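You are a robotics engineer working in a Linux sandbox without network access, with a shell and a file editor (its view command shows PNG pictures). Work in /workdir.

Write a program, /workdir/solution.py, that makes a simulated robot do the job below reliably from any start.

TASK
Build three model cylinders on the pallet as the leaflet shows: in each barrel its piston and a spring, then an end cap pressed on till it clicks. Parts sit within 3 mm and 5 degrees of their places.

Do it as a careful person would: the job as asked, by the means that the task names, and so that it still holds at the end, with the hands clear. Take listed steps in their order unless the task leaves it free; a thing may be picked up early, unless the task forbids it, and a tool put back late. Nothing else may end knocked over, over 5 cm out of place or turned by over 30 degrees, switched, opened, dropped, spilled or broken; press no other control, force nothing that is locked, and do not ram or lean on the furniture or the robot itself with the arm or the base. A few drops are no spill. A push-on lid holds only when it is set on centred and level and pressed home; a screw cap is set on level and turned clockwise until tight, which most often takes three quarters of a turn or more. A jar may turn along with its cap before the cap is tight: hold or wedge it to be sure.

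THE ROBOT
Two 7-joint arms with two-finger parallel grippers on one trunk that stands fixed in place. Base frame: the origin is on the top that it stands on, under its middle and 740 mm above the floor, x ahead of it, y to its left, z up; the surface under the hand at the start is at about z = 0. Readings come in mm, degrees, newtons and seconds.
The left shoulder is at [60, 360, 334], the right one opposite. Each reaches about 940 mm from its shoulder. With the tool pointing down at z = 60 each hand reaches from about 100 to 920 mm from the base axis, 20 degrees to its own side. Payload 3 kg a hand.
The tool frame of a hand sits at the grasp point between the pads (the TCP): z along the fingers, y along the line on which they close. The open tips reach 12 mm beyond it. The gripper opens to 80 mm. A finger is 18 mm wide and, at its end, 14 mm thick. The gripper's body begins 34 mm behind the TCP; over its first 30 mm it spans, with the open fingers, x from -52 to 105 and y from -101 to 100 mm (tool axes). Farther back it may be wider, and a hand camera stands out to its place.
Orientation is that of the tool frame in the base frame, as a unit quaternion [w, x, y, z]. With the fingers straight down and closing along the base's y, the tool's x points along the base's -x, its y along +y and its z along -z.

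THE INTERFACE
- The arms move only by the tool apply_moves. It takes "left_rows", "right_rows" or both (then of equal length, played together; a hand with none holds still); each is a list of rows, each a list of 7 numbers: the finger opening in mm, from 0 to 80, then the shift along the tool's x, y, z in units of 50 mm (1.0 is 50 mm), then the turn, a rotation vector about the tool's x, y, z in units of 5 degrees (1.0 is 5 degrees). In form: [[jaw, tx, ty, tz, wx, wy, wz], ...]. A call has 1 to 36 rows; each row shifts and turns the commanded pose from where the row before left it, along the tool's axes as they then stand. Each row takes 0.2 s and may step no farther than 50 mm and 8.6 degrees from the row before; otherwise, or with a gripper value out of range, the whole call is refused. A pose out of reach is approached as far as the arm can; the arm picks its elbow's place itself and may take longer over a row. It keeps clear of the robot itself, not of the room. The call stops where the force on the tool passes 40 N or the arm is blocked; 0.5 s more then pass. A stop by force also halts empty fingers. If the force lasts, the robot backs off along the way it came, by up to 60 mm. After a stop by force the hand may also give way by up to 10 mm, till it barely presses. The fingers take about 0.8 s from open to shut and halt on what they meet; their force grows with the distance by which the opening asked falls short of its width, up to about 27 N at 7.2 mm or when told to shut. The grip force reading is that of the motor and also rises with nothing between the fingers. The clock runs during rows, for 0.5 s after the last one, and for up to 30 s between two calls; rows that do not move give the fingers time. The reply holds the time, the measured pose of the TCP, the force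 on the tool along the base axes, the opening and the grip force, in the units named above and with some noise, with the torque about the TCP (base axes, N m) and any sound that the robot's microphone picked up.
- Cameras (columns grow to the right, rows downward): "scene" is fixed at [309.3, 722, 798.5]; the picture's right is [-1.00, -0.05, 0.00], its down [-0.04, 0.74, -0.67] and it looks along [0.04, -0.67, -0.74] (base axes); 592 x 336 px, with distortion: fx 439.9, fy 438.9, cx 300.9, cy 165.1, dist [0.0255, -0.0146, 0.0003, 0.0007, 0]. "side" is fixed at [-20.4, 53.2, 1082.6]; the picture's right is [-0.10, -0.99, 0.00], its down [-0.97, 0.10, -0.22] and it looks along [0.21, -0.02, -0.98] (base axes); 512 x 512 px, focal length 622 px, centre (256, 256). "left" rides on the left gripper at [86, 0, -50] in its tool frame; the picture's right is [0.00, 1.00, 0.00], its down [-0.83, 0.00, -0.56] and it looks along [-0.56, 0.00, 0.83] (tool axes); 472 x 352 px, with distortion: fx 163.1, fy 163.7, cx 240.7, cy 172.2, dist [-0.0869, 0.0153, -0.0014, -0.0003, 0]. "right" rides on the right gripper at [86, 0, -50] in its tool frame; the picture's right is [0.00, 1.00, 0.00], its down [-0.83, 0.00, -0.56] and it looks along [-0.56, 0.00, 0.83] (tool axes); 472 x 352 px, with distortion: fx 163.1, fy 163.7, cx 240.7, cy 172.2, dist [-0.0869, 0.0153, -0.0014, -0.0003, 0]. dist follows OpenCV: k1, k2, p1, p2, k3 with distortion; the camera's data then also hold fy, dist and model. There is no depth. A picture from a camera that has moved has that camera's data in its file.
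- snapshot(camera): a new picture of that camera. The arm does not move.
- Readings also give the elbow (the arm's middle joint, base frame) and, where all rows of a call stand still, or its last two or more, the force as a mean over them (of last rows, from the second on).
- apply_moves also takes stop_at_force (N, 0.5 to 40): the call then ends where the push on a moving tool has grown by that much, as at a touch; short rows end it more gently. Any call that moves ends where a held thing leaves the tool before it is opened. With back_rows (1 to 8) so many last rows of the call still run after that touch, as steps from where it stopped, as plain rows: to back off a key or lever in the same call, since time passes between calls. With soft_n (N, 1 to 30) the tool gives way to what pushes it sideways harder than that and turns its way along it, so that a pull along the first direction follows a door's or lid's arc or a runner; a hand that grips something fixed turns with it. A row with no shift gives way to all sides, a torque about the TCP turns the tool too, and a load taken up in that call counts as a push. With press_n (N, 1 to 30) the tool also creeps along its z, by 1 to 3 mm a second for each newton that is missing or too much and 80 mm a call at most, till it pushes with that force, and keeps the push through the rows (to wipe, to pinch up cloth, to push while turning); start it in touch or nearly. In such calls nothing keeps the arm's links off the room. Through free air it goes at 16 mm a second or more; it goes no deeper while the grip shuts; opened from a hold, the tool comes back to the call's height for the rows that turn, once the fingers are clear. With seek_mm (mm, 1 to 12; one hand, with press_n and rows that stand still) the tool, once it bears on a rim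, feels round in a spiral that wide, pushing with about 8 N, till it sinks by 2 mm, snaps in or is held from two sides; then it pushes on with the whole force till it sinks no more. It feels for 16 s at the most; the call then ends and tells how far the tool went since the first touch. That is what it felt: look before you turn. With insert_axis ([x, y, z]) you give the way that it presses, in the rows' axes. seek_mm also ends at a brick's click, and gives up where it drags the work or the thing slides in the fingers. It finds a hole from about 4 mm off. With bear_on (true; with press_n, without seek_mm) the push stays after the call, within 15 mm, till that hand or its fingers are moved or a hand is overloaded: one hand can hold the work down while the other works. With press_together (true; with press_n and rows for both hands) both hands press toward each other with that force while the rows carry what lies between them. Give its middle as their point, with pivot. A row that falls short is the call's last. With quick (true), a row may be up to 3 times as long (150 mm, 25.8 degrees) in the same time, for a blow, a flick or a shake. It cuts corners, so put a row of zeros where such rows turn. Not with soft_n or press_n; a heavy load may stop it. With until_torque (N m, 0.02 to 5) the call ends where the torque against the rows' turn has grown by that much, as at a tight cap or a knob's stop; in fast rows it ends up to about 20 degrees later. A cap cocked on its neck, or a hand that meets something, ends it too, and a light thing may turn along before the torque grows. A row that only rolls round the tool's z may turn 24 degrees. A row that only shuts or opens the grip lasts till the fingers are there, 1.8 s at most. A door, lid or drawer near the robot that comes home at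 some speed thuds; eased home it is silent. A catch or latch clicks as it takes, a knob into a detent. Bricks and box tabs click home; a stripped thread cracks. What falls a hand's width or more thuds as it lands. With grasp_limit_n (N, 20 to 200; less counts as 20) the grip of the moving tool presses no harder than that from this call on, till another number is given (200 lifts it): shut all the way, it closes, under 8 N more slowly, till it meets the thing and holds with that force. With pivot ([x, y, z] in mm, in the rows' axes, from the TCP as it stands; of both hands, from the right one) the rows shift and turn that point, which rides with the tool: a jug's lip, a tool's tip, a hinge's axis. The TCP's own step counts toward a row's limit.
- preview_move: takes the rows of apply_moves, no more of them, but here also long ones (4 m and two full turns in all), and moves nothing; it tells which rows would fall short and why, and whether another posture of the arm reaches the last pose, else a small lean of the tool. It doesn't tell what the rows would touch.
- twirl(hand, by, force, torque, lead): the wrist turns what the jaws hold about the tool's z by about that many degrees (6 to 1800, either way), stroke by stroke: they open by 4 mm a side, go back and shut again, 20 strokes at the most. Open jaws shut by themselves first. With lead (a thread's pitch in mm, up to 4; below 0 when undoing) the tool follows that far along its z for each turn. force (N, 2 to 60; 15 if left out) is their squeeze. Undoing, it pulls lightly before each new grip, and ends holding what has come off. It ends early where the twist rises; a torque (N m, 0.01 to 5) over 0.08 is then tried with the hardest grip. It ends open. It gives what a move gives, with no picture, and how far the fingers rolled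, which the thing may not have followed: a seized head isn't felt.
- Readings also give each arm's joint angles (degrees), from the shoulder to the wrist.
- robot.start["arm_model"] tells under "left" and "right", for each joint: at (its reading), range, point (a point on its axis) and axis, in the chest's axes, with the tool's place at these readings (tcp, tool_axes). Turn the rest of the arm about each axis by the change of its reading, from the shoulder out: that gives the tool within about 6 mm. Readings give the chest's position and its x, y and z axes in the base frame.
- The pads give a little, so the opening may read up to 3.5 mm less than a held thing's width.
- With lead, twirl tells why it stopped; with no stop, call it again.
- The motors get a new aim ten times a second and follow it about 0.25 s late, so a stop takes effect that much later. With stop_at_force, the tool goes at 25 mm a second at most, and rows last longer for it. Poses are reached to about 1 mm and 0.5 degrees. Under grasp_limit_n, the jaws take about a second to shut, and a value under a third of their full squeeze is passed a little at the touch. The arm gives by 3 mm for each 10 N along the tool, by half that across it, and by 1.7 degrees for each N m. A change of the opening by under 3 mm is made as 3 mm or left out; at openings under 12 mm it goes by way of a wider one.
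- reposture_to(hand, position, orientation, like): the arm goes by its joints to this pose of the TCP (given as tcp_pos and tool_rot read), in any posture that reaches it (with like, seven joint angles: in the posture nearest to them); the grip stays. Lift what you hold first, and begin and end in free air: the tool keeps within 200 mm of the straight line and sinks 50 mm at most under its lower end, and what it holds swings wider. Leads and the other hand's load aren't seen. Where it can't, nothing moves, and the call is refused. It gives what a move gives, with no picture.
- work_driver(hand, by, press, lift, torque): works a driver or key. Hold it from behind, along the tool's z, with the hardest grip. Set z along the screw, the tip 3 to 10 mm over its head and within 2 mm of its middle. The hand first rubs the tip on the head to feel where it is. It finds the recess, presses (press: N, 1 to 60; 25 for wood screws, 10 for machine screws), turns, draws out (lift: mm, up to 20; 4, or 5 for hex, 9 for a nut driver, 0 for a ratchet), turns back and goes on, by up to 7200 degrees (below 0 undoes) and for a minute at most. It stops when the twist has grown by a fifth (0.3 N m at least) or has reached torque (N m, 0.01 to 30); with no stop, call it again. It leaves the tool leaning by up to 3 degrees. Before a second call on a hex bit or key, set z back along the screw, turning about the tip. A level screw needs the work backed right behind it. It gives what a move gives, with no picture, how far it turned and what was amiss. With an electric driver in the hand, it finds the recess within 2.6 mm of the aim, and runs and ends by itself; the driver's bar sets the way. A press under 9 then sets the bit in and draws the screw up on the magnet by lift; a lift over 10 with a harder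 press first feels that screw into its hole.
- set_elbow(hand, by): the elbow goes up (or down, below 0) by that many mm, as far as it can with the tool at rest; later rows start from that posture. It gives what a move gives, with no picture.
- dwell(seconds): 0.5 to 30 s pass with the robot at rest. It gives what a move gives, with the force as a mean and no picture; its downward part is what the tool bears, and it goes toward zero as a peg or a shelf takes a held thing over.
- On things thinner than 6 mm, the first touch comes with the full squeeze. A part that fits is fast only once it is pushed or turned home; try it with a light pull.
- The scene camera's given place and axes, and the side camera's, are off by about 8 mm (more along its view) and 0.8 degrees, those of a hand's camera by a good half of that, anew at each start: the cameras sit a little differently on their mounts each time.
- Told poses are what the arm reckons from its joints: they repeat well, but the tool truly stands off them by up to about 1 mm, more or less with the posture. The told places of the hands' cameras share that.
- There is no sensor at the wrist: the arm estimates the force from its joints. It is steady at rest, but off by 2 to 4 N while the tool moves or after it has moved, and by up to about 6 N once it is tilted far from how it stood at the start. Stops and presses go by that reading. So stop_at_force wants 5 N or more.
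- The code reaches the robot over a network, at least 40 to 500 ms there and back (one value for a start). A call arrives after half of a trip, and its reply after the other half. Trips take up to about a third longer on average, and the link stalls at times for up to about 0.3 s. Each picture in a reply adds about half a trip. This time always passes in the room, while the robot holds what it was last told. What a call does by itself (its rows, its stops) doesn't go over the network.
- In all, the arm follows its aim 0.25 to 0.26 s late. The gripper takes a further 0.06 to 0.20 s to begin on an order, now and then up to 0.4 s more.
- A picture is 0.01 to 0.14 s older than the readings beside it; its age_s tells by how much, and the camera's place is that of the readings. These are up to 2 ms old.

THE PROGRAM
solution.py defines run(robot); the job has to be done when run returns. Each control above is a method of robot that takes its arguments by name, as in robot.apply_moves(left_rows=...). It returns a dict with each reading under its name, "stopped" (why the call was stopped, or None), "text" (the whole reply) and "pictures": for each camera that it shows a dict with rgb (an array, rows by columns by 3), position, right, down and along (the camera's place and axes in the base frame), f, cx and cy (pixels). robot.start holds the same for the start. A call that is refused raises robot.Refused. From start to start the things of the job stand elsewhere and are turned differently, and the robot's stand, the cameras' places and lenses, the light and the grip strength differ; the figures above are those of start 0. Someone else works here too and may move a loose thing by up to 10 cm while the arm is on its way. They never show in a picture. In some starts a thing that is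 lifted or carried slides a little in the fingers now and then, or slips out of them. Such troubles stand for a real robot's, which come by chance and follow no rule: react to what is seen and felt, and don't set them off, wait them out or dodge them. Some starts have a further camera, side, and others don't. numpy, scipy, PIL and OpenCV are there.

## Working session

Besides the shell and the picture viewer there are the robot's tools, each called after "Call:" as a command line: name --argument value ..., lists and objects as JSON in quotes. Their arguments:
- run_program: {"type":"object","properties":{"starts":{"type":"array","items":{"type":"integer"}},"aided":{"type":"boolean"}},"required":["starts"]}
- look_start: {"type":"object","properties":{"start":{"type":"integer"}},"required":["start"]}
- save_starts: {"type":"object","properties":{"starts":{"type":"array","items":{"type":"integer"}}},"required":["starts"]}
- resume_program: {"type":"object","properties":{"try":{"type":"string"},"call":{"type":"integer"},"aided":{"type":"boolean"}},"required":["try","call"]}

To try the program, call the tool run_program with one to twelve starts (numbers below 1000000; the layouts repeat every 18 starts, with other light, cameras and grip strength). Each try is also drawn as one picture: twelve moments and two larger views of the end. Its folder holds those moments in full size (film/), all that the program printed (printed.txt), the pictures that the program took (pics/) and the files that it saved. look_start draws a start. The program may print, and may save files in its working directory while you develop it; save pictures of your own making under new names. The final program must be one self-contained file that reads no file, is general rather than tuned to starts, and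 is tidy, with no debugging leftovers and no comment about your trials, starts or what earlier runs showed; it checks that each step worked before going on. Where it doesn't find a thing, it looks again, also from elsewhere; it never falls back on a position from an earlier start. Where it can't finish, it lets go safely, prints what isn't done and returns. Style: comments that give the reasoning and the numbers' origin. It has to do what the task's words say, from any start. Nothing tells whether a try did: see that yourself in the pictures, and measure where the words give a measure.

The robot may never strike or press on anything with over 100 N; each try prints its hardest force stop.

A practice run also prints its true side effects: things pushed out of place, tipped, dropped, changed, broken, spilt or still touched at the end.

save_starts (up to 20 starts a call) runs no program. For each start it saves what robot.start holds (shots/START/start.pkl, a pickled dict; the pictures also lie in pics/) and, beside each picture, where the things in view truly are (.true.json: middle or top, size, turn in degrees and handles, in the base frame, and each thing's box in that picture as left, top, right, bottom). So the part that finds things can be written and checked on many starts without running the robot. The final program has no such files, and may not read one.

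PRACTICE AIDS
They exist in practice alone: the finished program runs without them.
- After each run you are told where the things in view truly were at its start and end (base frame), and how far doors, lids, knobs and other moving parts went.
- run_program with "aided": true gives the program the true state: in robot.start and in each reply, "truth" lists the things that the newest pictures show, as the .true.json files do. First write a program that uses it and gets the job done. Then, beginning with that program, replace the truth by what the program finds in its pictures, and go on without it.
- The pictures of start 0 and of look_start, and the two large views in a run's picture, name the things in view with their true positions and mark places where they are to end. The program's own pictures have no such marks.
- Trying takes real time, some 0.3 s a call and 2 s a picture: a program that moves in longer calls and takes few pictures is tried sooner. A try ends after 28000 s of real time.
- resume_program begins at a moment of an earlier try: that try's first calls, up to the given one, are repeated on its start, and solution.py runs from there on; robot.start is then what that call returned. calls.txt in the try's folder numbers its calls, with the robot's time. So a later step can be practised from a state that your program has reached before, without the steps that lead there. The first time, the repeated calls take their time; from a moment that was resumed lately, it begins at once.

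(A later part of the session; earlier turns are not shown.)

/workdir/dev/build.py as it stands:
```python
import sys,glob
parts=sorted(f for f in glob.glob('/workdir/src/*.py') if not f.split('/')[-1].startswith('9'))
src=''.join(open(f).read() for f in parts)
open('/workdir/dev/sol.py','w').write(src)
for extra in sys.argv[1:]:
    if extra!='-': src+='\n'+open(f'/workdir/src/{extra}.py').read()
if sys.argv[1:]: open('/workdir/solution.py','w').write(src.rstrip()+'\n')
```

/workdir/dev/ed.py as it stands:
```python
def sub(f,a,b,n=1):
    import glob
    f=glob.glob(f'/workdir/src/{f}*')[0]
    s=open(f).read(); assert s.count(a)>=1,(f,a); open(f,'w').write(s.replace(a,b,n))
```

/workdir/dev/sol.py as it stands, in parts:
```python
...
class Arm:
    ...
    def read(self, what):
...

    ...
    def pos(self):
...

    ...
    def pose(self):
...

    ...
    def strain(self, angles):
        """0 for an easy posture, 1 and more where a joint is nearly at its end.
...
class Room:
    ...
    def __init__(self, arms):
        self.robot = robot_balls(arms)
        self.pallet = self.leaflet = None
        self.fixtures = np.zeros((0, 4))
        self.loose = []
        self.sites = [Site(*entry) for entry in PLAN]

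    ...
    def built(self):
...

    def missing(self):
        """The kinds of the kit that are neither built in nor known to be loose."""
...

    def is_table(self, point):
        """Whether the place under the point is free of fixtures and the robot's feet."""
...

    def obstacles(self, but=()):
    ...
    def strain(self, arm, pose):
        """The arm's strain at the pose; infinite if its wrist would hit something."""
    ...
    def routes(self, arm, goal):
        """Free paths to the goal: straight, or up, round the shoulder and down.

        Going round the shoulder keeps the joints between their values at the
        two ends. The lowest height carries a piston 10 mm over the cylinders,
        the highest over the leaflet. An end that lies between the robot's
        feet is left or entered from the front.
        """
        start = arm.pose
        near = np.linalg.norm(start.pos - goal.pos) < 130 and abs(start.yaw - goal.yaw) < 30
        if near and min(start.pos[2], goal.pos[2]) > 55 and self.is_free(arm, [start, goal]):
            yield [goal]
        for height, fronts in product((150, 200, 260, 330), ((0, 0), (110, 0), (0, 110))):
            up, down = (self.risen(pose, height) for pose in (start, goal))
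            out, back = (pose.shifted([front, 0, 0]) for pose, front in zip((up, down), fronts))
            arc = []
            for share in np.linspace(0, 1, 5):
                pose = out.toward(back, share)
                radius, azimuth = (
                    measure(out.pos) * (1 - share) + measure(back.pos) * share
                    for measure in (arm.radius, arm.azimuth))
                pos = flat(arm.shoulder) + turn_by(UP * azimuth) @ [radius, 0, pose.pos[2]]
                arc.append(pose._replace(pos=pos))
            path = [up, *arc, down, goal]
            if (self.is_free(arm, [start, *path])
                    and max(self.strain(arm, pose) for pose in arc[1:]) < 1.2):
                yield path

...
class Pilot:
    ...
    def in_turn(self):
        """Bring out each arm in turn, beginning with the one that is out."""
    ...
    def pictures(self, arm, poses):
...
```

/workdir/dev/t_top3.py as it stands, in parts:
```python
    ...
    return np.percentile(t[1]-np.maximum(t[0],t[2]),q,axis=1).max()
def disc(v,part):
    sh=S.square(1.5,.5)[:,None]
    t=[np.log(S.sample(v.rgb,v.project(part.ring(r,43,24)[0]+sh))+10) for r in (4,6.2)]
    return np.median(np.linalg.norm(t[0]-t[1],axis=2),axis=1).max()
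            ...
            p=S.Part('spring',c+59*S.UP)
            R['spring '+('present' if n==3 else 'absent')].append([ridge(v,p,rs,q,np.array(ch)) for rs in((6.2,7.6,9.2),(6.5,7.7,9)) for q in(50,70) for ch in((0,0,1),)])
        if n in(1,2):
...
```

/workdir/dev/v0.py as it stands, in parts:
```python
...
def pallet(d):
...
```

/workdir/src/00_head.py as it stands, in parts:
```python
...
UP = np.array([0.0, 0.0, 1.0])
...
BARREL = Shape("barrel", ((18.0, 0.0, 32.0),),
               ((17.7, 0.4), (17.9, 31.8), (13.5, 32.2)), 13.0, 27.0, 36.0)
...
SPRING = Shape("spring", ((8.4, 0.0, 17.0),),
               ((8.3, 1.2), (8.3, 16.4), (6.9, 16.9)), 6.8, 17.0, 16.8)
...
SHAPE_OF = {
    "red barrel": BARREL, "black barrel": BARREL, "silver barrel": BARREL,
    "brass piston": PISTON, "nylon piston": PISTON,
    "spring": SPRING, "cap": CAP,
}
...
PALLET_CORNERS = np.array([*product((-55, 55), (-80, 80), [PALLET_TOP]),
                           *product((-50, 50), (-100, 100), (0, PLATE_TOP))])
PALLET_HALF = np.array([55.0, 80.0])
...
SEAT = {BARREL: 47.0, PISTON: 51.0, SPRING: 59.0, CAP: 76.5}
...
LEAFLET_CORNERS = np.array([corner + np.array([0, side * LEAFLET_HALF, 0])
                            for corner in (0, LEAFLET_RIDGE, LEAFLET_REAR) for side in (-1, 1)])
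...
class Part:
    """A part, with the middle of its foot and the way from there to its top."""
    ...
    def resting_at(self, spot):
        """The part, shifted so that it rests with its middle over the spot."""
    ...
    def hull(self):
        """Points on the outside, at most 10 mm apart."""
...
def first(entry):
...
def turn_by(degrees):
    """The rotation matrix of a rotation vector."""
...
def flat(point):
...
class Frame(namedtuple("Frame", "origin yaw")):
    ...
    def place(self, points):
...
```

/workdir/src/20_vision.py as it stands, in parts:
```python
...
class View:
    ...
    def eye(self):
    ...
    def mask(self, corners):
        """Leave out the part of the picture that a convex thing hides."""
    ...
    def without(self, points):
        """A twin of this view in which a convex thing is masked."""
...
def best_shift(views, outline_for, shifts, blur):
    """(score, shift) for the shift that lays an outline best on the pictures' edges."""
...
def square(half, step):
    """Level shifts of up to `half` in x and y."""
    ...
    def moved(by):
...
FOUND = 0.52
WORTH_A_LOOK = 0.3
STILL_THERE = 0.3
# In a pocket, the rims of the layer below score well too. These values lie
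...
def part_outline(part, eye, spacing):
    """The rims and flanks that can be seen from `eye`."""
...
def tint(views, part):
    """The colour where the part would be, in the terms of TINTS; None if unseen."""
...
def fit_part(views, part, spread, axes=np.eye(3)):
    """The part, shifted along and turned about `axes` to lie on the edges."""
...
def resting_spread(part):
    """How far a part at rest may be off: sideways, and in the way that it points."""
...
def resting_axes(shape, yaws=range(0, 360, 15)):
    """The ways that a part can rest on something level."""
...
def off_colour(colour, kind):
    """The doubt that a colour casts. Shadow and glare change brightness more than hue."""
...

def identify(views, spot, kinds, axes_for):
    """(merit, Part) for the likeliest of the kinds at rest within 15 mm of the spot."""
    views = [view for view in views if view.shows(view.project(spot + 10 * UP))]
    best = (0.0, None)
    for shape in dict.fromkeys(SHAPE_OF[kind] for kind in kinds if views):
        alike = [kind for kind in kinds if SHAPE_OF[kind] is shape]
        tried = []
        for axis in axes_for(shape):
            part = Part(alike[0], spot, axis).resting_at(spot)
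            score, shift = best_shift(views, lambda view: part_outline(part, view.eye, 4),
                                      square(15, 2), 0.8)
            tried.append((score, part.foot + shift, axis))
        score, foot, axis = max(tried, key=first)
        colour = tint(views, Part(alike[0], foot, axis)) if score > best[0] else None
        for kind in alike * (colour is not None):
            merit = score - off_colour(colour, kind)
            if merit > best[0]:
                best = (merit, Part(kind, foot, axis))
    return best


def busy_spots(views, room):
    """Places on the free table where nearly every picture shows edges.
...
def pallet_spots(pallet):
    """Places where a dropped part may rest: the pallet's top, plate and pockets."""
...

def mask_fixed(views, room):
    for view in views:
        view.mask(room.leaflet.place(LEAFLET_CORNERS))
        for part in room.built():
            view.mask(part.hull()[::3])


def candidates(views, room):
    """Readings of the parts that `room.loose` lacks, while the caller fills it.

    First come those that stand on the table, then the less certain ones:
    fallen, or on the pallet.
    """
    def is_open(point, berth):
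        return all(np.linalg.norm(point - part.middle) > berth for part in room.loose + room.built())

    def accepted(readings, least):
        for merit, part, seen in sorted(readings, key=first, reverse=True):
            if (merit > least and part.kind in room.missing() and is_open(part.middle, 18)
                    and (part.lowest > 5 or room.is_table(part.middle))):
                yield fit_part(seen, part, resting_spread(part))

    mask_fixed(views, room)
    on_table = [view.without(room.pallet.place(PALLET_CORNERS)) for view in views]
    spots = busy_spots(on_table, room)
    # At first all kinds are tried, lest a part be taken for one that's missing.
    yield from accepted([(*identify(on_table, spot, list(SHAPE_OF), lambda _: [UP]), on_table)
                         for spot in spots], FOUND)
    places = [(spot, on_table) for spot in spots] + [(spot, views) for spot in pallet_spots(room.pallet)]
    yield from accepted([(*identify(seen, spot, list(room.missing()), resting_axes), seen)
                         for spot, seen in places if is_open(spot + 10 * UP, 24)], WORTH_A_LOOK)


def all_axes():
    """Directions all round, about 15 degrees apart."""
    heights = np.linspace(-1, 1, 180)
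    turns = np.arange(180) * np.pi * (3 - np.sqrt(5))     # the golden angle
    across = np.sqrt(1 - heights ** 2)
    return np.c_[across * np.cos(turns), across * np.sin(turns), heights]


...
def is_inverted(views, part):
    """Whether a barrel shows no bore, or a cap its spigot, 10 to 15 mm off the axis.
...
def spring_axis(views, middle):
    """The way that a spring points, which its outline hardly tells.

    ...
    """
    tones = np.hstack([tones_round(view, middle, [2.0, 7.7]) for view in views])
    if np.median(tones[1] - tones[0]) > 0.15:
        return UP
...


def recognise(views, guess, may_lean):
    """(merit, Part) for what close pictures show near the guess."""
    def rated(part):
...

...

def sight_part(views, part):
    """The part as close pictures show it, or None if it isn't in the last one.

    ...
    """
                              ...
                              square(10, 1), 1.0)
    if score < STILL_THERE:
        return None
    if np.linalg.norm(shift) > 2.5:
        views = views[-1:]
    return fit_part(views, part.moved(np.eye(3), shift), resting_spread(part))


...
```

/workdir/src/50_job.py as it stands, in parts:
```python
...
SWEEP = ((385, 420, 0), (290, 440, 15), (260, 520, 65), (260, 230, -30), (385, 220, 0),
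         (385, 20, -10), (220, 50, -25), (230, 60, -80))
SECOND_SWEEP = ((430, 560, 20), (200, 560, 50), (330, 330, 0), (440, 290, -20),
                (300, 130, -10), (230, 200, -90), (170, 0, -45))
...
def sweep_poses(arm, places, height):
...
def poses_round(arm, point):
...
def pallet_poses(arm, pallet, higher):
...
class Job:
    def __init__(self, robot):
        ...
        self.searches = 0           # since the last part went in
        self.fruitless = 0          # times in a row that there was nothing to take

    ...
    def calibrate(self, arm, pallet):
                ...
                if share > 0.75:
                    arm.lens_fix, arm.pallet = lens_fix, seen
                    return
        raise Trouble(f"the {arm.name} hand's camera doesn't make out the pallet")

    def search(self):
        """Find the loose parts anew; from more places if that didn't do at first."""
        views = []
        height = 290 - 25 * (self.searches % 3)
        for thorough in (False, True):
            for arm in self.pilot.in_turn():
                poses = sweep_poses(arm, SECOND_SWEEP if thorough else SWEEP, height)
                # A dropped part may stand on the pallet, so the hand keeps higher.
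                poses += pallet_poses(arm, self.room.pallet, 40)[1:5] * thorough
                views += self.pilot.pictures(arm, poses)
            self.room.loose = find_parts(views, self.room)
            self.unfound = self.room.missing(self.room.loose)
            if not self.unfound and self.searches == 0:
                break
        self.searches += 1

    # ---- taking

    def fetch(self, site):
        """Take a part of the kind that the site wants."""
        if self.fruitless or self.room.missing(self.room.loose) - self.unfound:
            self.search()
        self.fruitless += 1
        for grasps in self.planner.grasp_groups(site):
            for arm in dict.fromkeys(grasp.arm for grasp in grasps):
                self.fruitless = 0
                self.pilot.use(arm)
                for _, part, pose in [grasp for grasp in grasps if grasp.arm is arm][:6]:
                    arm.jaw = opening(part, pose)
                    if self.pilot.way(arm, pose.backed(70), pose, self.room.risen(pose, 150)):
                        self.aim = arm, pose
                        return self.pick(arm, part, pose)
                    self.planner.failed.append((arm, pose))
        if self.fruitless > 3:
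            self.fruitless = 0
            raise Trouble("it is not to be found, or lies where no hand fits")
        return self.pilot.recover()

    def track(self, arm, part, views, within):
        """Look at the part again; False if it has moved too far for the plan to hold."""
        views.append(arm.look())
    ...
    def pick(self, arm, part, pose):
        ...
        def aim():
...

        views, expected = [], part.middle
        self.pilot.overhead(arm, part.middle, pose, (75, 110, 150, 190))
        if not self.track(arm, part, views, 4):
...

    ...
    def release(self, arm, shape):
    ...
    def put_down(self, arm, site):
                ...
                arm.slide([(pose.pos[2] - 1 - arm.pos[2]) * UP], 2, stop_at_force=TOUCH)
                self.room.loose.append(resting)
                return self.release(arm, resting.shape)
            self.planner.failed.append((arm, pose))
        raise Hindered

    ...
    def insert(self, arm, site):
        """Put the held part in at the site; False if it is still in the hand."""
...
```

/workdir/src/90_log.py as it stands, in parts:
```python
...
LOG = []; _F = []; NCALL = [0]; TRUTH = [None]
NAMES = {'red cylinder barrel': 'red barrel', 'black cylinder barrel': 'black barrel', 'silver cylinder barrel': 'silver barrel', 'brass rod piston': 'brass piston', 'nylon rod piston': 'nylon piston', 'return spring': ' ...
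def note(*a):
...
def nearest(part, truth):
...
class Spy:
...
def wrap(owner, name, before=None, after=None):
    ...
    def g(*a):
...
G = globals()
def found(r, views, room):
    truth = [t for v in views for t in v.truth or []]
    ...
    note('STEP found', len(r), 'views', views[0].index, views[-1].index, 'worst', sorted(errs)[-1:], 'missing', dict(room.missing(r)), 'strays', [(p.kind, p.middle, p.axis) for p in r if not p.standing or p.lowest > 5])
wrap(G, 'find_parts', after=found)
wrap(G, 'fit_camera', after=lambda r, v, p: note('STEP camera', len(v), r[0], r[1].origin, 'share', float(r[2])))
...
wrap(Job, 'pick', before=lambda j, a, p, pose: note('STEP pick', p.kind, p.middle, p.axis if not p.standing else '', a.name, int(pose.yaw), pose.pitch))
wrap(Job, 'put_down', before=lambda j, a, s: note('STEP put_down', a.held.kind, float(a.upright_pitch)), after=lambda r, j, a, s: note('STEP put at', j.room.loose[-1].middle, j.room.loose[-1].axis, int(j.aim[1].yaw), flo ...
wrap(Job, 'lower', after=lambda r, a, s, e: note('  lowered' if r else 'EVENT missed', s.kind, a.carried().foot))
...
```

```bash
cd /workdir && python3 - <<'EOF'
import sys;sys.path.insert(0,'/workdir/dev')
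from ed import sub
s=open('src/20_vision.py').read()
a=s.index('def mask_fixed(');b=s.index('def all_axes(')
s=s[:a]+'''def mask_fixed(views, room):
    for view in views:
        view.mask(room.leaflet.place(LEAFLET_CORNERS))
        for part in room.built():
            view.mask(part.hull()[::3])


def pallet_share(room, part):
    """How much of an outline's score the bare pallet's own edges account for."""
    x, y, _ = (part.middle - room.pallet.origin) @ turn_by(UP * room.pallet.yaw)
    if abs(x) > PALLET_HALF[0] + 20 or abs(y) > PALLET_HALF[1] + 40:
        return 0.0
    return max(0.0, outline_score(room.bare_views, part, 2) - 0.15)


def candidates(views, room):
    """Readings of the parts that `room.loose` lacks, while the caller fills it.

    First come those that stand on the table, then the less certain ones:
    fallen, or on the pallet.
    """
    def is_open(point, berth):
        return all(np.linalg.norm(point - part.middle) > berth
                   for part in room.loose + room.built())

    def likely(places, kinds, axes_for, least):
        readings = [(*identify(seen, spot, kinds, axes_for), seen)
                    for spot, seen in places if is_open(spot + 10 * UP, 24)]
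        readings = [(merit - pallet_share(room, part), part, seen)
                    for merit, part, seen in readings if merit > least]
        for merit, part, seen in sorted(readings, key=first, reverse=True):
            if (merit > least and part.kind in room.missing() and is_open(part.middle, 18)
                    and (part.lowest > 5 or room.is_table(part.middle))):
                yield fit_part(seen, part, resting_spread(part))

    mask_fixed(views, room)
    on_table = [view.without(room.pallet.place(PALLET_CORNERS)) for view in views]
    places = [(spot, on_table) for spot in busy_spots(on_table, room)]
    # At first all kinds are tried, lest a part be taken for one that's missing.
    yield from likely(places, list(SHAPE_OF), lambda _: [UP], FOUND)
    places += [(spot, views) for spot in pallet_spots(room.pallet)]
    yield from likely(places, list(room.missing()), resting_axes, WORTH_A_LOOK)


'''+s[b:]
a=s.index('def recognise(');b=s.index('def sight_part(')
s=s[:a]+'''def recognise(views, guess, room):
    """The part that close pictures show near the guess, in any attitude; or None."""
    def best_among(axes, levels, spread_for):
        spot = flat(guess.middle)
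        shifts = np.vstack([square(12, 2) + UP * level for level in levels])
        tried = []
        for axis in axes:
            part = Part(guess.kind, spot, axis).resting_at(spot)
            score, shift = best_shift(views, lambda view: part_outline(part, view.eye, 4),
                                      shifts, 2.0)
            tried.append((score, part.moved(np.eye(3), shift)))
        tried.sort(key=first, reverse=True)
        fits = [fit_part(views, part, spread_for(part)) for _, part in tried[:8]]
        return max(((close_merit(views, part) - pallet_share(room, part), part) for part in fits),
                   key=first)

    mask_fixed(views, room)
    merit, part = best_among(resting_axes(guess.shape), [guess.lowest], resting_spread)
    others = room.obstacles(but=[guess])
    if (np.linalg.norm(others[:, :3] - guess.middle, axis=1) - others[:, 3]).min() < 30:
        # It may lean on something. With that much freedom, the fit has to be clearly better.
        levels = SEAT[BARREL] * (guess.lowest > 30) + np.array([0, 7, 14])
        free_merit, free = best_among(all_axes(), levels, lambda _: [3, 3, 3, 10, 10, 10])
        if free_merit > merit + 0.15:
            merit, part = free_merit, free
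    if merit < CONFIRMED:
        return None
    axis = part.axis
    if part.shape is SPRING:
        axis = spring_axis(views, part.middle)
    elif not part.lying and part.standing == is_inverted(views, part):
        axis = -axis
    return Part(part.kind, part.middle - axis * part.height / 2, axis)


'''+s[b:]
open('src/20_vision.py','w').write(s)
sub('20','''def identify(views''','''def outline_score(views, part, within):
    return best_shift(views, lambda view: part_outline(part, view.eye, 1.5),
                      square(within, 1), 0.8)[0]


def close_merit(views, part):
    """The outline's score, raised by a colour that is the part's and not the table's."""
    colour = tint(views, part)
    if colour is None:
        return 0.0
    telling = min(off_colour(np.zeros(3), part.kind), 0.35)
    return outline_score(views, part, 0) + telling - off_colour(colour, part.kind)


def identify(views''')
sub('20','''    if np.median(tones[1] - tones[0]) > 0.15:''','''    if np.median(tones[1] - tones[0]) > 0.25:     # 0.5 or more standing, about 0 lying''')
sub('20','''WORTH_A_LOOK = 0.3
''','''WORTH_A_LOOK = 0.25     # glare on a lying piston brings it down to 0.3
CONFIRMED = 0.48
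''')
sub('20','''    if score < STILL_THERE:
        return None
    if np.linalg.norm(shift) > 2.5:
        views = views[-1:]
    return fit_part(views, part.moved(np.eye(3), shift), resting_spread(part))''','''    part = part.moved(np.eye(3), shift)
    if score < STILL_THERE and close_merit(views[-1:], part) < CONFIRMED:
        return None
    return fit_part(views[-1:] if np.linalg.norm(shift) > 2.5 else views, part, resting_spread(part))''')
sub('40','''        self.fixtures = np.zeros((0, 4))
''','''        self.fixtures = np.zeros((0, 4))
        self.bare_views = []        # of the pallet while it was empty
''')
sub('40','''        start = arm.pose
        near =''','''        if np.isinf(self.strain(arm, goal)):
            return
        start = arm.pose
        near =''')
s=open('src/50_job.py').read()
a=s.index('    def search(self):');b=s.index('    # ---- taking')
s=s[:a]+'''    def search(self):
        """Find the loose parts anew; from more places if that didn't do at first."""
        views, known = [], self.room.loose
        height = 290 - 25 * (self.searches % 3)
        for thorough in (False, True):
            for arm in self.pilot.in_turn():
                poses = sweep_poses(arm, SECOND_SWEEP if thorough else SWEEP, height)
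                # A dropped part may stand on the pallet, so the hand keeps higher.
                poses += pallet_poses(arm, self.room.pallet, 40)[1:5] * thorough
                views += self.pilot.pictures(arm, poses)
            self.room.loose, doubts = [], 0
            for part in candidates(views, self.room):
                if self.is_as_expected(part, known):
                    self.room.loose.append(part)
                elif doubts < 5:
                    doubts += not self.examine(part)
            self.unfound = self.room.missing()
            if not self.unfound and self.searches == 0:
                break
        self.searches += 1

    def is_as_expected(self, part, known):
        """Whether the part stands where it stood, or the work hasn't begun."""
        return part.standing and part.lowest < 5 and (not self.begun or any(
            other.kind == part.kind and other.standing
            and np.linalg.norm(other.foot - part.foot) < 6 for other in known))

    def examine(self, guess):
        """Look at a place from close by and all round; note the part if it is there."""
        self.room.loose.append(guess)
        views = []
        for arm in self.pilot.in_turn():
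            for higher in (10, 60):
                if len(views) < 4:
                    views += self.pilot.pictures(arm, poses_round(arm, guess.middle + higher * UP))
            if len(views) >= 3:
                break
        part = recognise(views, guess, self.room) if views else None
        self.room.loose[-1:] = [part] if part else []
        return bool(part)

'''+s[b:]
open('src/50_job.py','w').write(s)
sub('50','''        self.fruitless = 0          #''','''        self.begun = False          # whether any part has been reached for
        self.fruitless = 0          #''')
sub('50','''self.room.missing(self.room.loose) - self.unfound''','''self.room.missing() - self.unfound''')
sub('50','''        views, expected = [], part.middle
''','''        self.begun = True
        views, expected = [], part.middle
''')
sub('50','''                self.room.loose.append(resting)
                return self.release(arm, resting.shape)''','''                self.release(arm, resting.shape)
                return self.examine(resting)''')
sub('50','''                    arm.lens_fix, arm.pallet = lens_fix, seen
''','''                    arm.lens_fix, arm.pallet = lens_fix, seen
                    self.room.bare_views += views[:4]
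''')
sub('90','''wrap(G, 'find_parts', after=found)''','''def searched(r, j):
    truth = [t for e in LOG[-40:] for t in e['truth'] or []]
    errs = [(round(float(min([np.linalg.norm(p.middle - t['centre']) for t in truth if NAMES.get(t['name']) == p.kind], default=99)), 1), p.kind) for p in j.room.loose]
    note('STEP found', len(j.room.loose), 'view', len(LOG), 'worst', sorted(errs)[-1:], 'missing', dict(j.unfound), 'strays', [(p.kind, p.middle, p.axis) for p in j.room.loose if not p.standing or p.lowest > 5])
wrap(Job, 'search', before=lambda j: note('STEP search from view', len(LOG)), after=searched)
wrap(G, 'recognise', after=lambda r, v, g, room: note('STEP examine', g.kind, g.middle, g.axis, 'views', v[0].index, len(v), '->', *((r.middle, r.axis, float(close_merit(v, r)), nearest(r, [t for w in v for t in w.truth or []])) if r else ('refuted', nearest(g, [t for w in v for t in w.truth or []])))))''')
s=open('src/90_log.py').read();a=s.index('def found(');b=s.index('def searched');open('src/90_log.py','w').write(s[:a]+s[b:])
sub('90',''', after=lambda r, j, a, s: note('STEP put at', j.room.loose[-1].middle, j.room.loose[-1].axis, int(j.aim[1].yaw), float(j.aim[1].pitch)))''',''')
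wrap(Job, 'release', before=lambda j, a, s: note('STEP release pitch', float(a.pose.pitch), a.pos) if a.pos[2] < 60 else 0)''')
EOF
python3 dev/build.py; cd dev; sed -i "s/^def disc/def ridge2(v,part,q):\n    return max(np.percentile(t[1]-np.maximum(t[0],t[2]),q) for t in (S.tones_round(v,part.foot+16.4*S.UP+sh,[6.5,7.7,9]) for sh in S.square(2,.5)))\ndef disc/; s/for ch in((0,0,1),)\])/for ch in((0,0,1),)]+[ridge2(v,p,70),ridge2(v,p,50)])/" t_top3.py; python3 t_top3.py | sed 's/\], \[/]\n   [/g'
```

```text
piston absent 42 [[0.43, 0.61, 0.97, 1.54, 1.84]]
piston present 37 [[0.9, 1.32, 1.72, 2.75, 3.1]]
spring absent 37 [[-0.1, -0.06, 0.02, 0.11, 0.22]
   [-0.04, -0.0, 0.17, 0.31, 0.55]
   [-0.09, -0.05, 0.01, 0.08, 0.12]
   [-0.04, -0.01, 0.11, 0.24, 0.32]
   [-0.06, -0.03, 0.02, 0.1, 0.19]
   [-0.12, -0.09, -0.03, 0.02, 0.07]]
spring present 32 [[-0.15, -0.06, 0.9, 1.34, 1.49]
   [0.1, 0.47, 1.36, 2.01, 2.3]
   [-0.05, 0.09, 0.87, 1.26, 1.61]
   [0.22, 0.52, 1.26, 1.67, 1.99]
   [0.11, 0.25, 0.66, 1.06, 1.35]
   [-0.14, 0.01, 0.26, 0.62, 0.79]]
```

```bash
cd /workdir; wc -l src/*.py; cat src/00_head.py
```

```text
  252 src/00_head.py
  640 src/20_vision.py
  237 src/30_arm.py
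  201 src/40_room.py
  273 src/45_pilot.py
  423 src/50_job.py
   90 src/90_log.py
   20 src/93_exp.py
   38 src/94_drop.py
 2174 total
"""Build three model cylinders on the pallet, as the leaflet shows.

Units are mm, degrees and newtons. Places are in the robot's base frame,
whose z = 0 is the table top, unless they are said to be in the tool frame.
"""
from collections import Counter, namedtuple
from contextlib import suppress
from copy import copy
from dataclasses import dataclass, field
from functools import cached_property
from itertools import islice, product

import cv2
import numpy as np
from scipy import ndimage
from scipy.optimize import least_squares
from scipy.spatial.transform import Rotation

UP = np.array([0.0, 0.0, 1.0])
COMPASS = np.array([(np.cos(turn), np.sin(turn), 0) for turn in np.arange(32) * np.pi / 16])

# --------------------------------------------------------------------------
# The kit
# --------------------------------------------------------------------------

# Every part is a stack of cylinders (radius, bottom, top), counted from its
# foot. `rims` are the circles (radius, height) that show as edges, which
# chamfers and the piston's seal move a little. `bore` is the radius of the
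# opening in its top. `grip` is the height of the TCP over the foot with the
# fingers straight down: as deep as it can be while the tips, 12 mm lower,
# still clear what the part is put into. `width` is the diameter there.
Shape = namedtuple("Shape", "name stack rims bore grip width")
BARREL = Shape("barrel", ((18.0, 0.0, 32.0),),
               ((17.7, 0.4), (17.9, 31.8), (13.5, 32.2)), 13.0, 27.0, 36.0)
PISTON = Shape("piston", ((12.3, 0.0, 8.0), (5.0, 8.0, 44.0)),
               ((12.4, 3.0), (12.2, 7.7), (4.9, 8.1), (5.0, 42.8)), 0.0, 42.5, 10.0)
SPRING = Shape("spring", ((8.4, 0.0, 17.0),),
               ((8.3, 1.2), (8.3, 16.4), (6.9, 16.9)), 6.8, 17.0, 16.8)
CAP = Shape("cap", ((12.0, 0.0, 2.5), (18.0, 2.5, 12.0)),
            ((12.0, 0.0), (17.9, 3.0), (18.1, 10.9), (5.4, 12.6)), 5.7, 15.0, 36.0)
# The rim of a piston's foot is lost in shadow unless the piston lies.
PISTON_FOOT = (12.2, 0.2)

SHAPE_OF = {
    "red barrel": BARREL, "black barrel": BARREL, "silver barrel": BARREL,
    "brass piston": PISTON, "nylon piston": PISTON,
    "spring": SPRING, "cap": CAP,
}

# The leaflet's plan. The pallet's own x points away from its orange strip,
# its y to the left of that; the fourth pocket, (29, 53), stays empty. The
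# leaflet's steps go layer by layer: all barrels, all pistons, and so on.
PLAN = (
    ((-29.0, 53.0), ("red barrel", "brass piston", "spring", "cap")),
    ((-29.0, -53.0), ("black barrel", "nylon piston", "spring", "cap")),
    ((29.0, -53.0), ("silver barrel", "brass piston", "spring", "cap")),
)
KIT = Counter(kind for _, kinds in PLAN for kind in kinds)

# The pallet is a block of 110 x 160 mm with pockets 6 mm deep, raised over a
# plate of 100 x 200 mm. SEAT is the height of each part's foot in a finished
# cylinder: on the pocket's floor, on the barrel's 4 mm floor, on the piston's
# disc, and with the cap's shoulder on the barrel's rim.
PALLET_TOP = 53.3
PLATE_TOP = 14.0
PALLET_CORNERS = np.array([*product((-55, 55), (-80, 80), [PALLET_TOP]),
                           *product((-50, 50), (-100, 100), (0, PLATE_TOP))])
PALLET_HALF = np.array([55.0, 80.0])
POCKETS = tuple(product((-29, 29), (-53, 53)))
POCKET_RADIUS = 19.3
STRIP_X = (-53.0, -45.0)
SEAT = {BARREL: 47.0, PISTON: 51.0, SPRING: 59.0, CAP: 76.5}
RIM = SEAT[BARREL] + 32

# The leaflet stands like a tent: 420 mm wide, 265 mm high, its ridge 134 mm
# and its rear foot 193 mm behind its front edge.
LEAFLET_HALF = 210.0
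LEAFLET_RIDGE = np.array([134.0, 0.0, 265.0])
LEAFLET_REAR = np.array([193.0, 0.0, 0.0])
LEAFLET_CORNERS = np.array([corner + np.array([0, side * LEAFLET_HALF, 0])
                            for corner in (0, LEAFLET_RIDGE, LEAFLET_REAR) for side in (-1, 1)])


@dataclass(eq=False)
class Part:
    """A part, with the middle of its foot and the way from there to its top."""
    kind: str
    foot: np.ndarray
    axis: np.ndarray = field(default_factory=UP.copy)

    @property
    def shape(self):
        return SHAPE_OF[self.kind]

    @property
    def height(self):
        return self.shape.stack[-1][2]

    @property
    def middle(self):
        return self.foot + self.axis * self.height / 2

    @property
    def lowest(self):
        return self.hull()[:, 2].min()

    @property
    def highest(self):
        return self.hull()[:, 2].max()

    @property
    def standing(self):
        return self.axis[2] > 0.95

    @property
    def lying(self):
        return bool(abs(self.axis[2]) <= 0.95)

    def resting_at(self, spot):
        """The part, shifted so that it rests with its middle over the spot."""
        return self.moved(np.eye(3), spot - flat(self.middle) - UP * self.lowest)

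    def moved(self, rot, shift):
        return Part(self.kind, rot @ self.foot + shift, rot @ self.axis)

    def ring(self, radius, height, count):
        """Points on a circle round the axis, and their outward directions."""
        across = np.cross(self.axis, np.eye(3)[np.abs(self.axis).argmin()])
        across = unit(across)
        turn = np.linspace(0, 2 * np.pi, count, endpoint=False)[:, None]
        out = np.cos(turn) * across + np.sin(turn) * np.cross(self.axis, across)
        return self.foot + height * self.axis + radius * out, out

    def hull(self):
        """Points on the outside, at most 10 mm apart."""
        return np.vstack([
            self.ring(radius, height, 16)[0]
            for radius, bottom, top in self.shape.stack
            for height in np.linspace(bottom, top, int((top - bottom) / 10) + 2)])


@dataclass(eq=False)
class Site:
    """One pocket of the pallet, what belongs in it and what is in it."""
    offset: tuple
    kinds: tuple
    parts: list = field(default_factory=list)
    clicked: bool = False

    @property
    def layer(self):
        """The index of the part at hand. A cap stays at hand till it has clicked."""
        return min(len(self.parts), len(self.kinds) - 1)

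    @property
    def wanted(self):
        return self.kinds[self.layer]

    def seated(self, pallet):
        """The wanted part, where it belongs."""
        return Part(self.wanted, pallet.place([*self.offset, SEAT[SHAPE_OF[self.wanted]]]))


class Lost(Exception):
    """The held part has slipped out of the fingers."""


class Hindered(Exception):
    """A move found no way, or didn't get to its end."""


class Trouble(Exception):
    """Something that trying again won't mend."""


# --------------------------------------------------------------------------
# Geometry
# --------------------------------------------------------------------------

def first(entry):
    return entry[0]


def unit(vector):
    return vector / np.linalg.norm(vector, axis=-1, keepdims=True)


def turn_by(degrees):
    """The rotation matrix of a rotation vector."""
    return cv2.Rodrigues(np.radians(np.asarray(degrees, float)))[0]


def turn_of(rot):
    """The rotation vector of a rotation matrix."""
    return np.degrees(Rotation.from_matrix(rot).as_rotvec())


def bearing(vector):
    return np.degrees(np.arctan2(vector[1], vector[0]))


def wrapped(angle):
    return (angle + 180) % 360 - 180


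def flat(point):
    return np.array([point[0], point[1], 0.0])


class Frame(namedtuple("Frame", "origin yaw")):
    """Where a thing that stands level is, and how it is turned."""

    def place(self, points):
        return np.asarray(points) @ turn_by(UP * self.yaw).T + self.origin


class Pose(namedtuple("Pose", "pos yaw pitch")):
    """A tool pose whose closing line is level.

    At yaw 0 and pitch 0 the fingers point down and the camera is on the
    robot's side. A positive pitch raises the camera and swings the
    fingertips under it. Yaw isn't wrapped, so that it tells how the last
    joint is wound.
    """

    @property
    def rot(self):
        return turn_by(UP * self.yaw) @ turn_by([0, 180 + self.pitch, 0])

    def shifted(self, by):
        return self._replace(pos=self.pos + by)

    def backed(self, by):
        return self.shifted(-by * self.rot[:, 2])

    def at_height(self, z):
        return self.shifted((z - self.pos[2]) * UP)

    def toward(self, other, share):
        return Pose(*(a + (b - a) * share for a, b in zip(self, other)))


def subdivided(path, step, turn):
    """The poses after path[0], at most `step` mm and `turn` degrees apart."""
    poses = []
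    for a, b in zip(path, path[1:]):
        count = max(np.linalg.norm(b.pos - a.pos) / step,
                    np.hypot(b.yaw - a.yaw, b.pitch - a.pitch) / turn)
        count = max(1, int(np.ceil(count)))
        poses += [a.toward(b, (i + 1) / count) for i in range(count)]
    return poses
```

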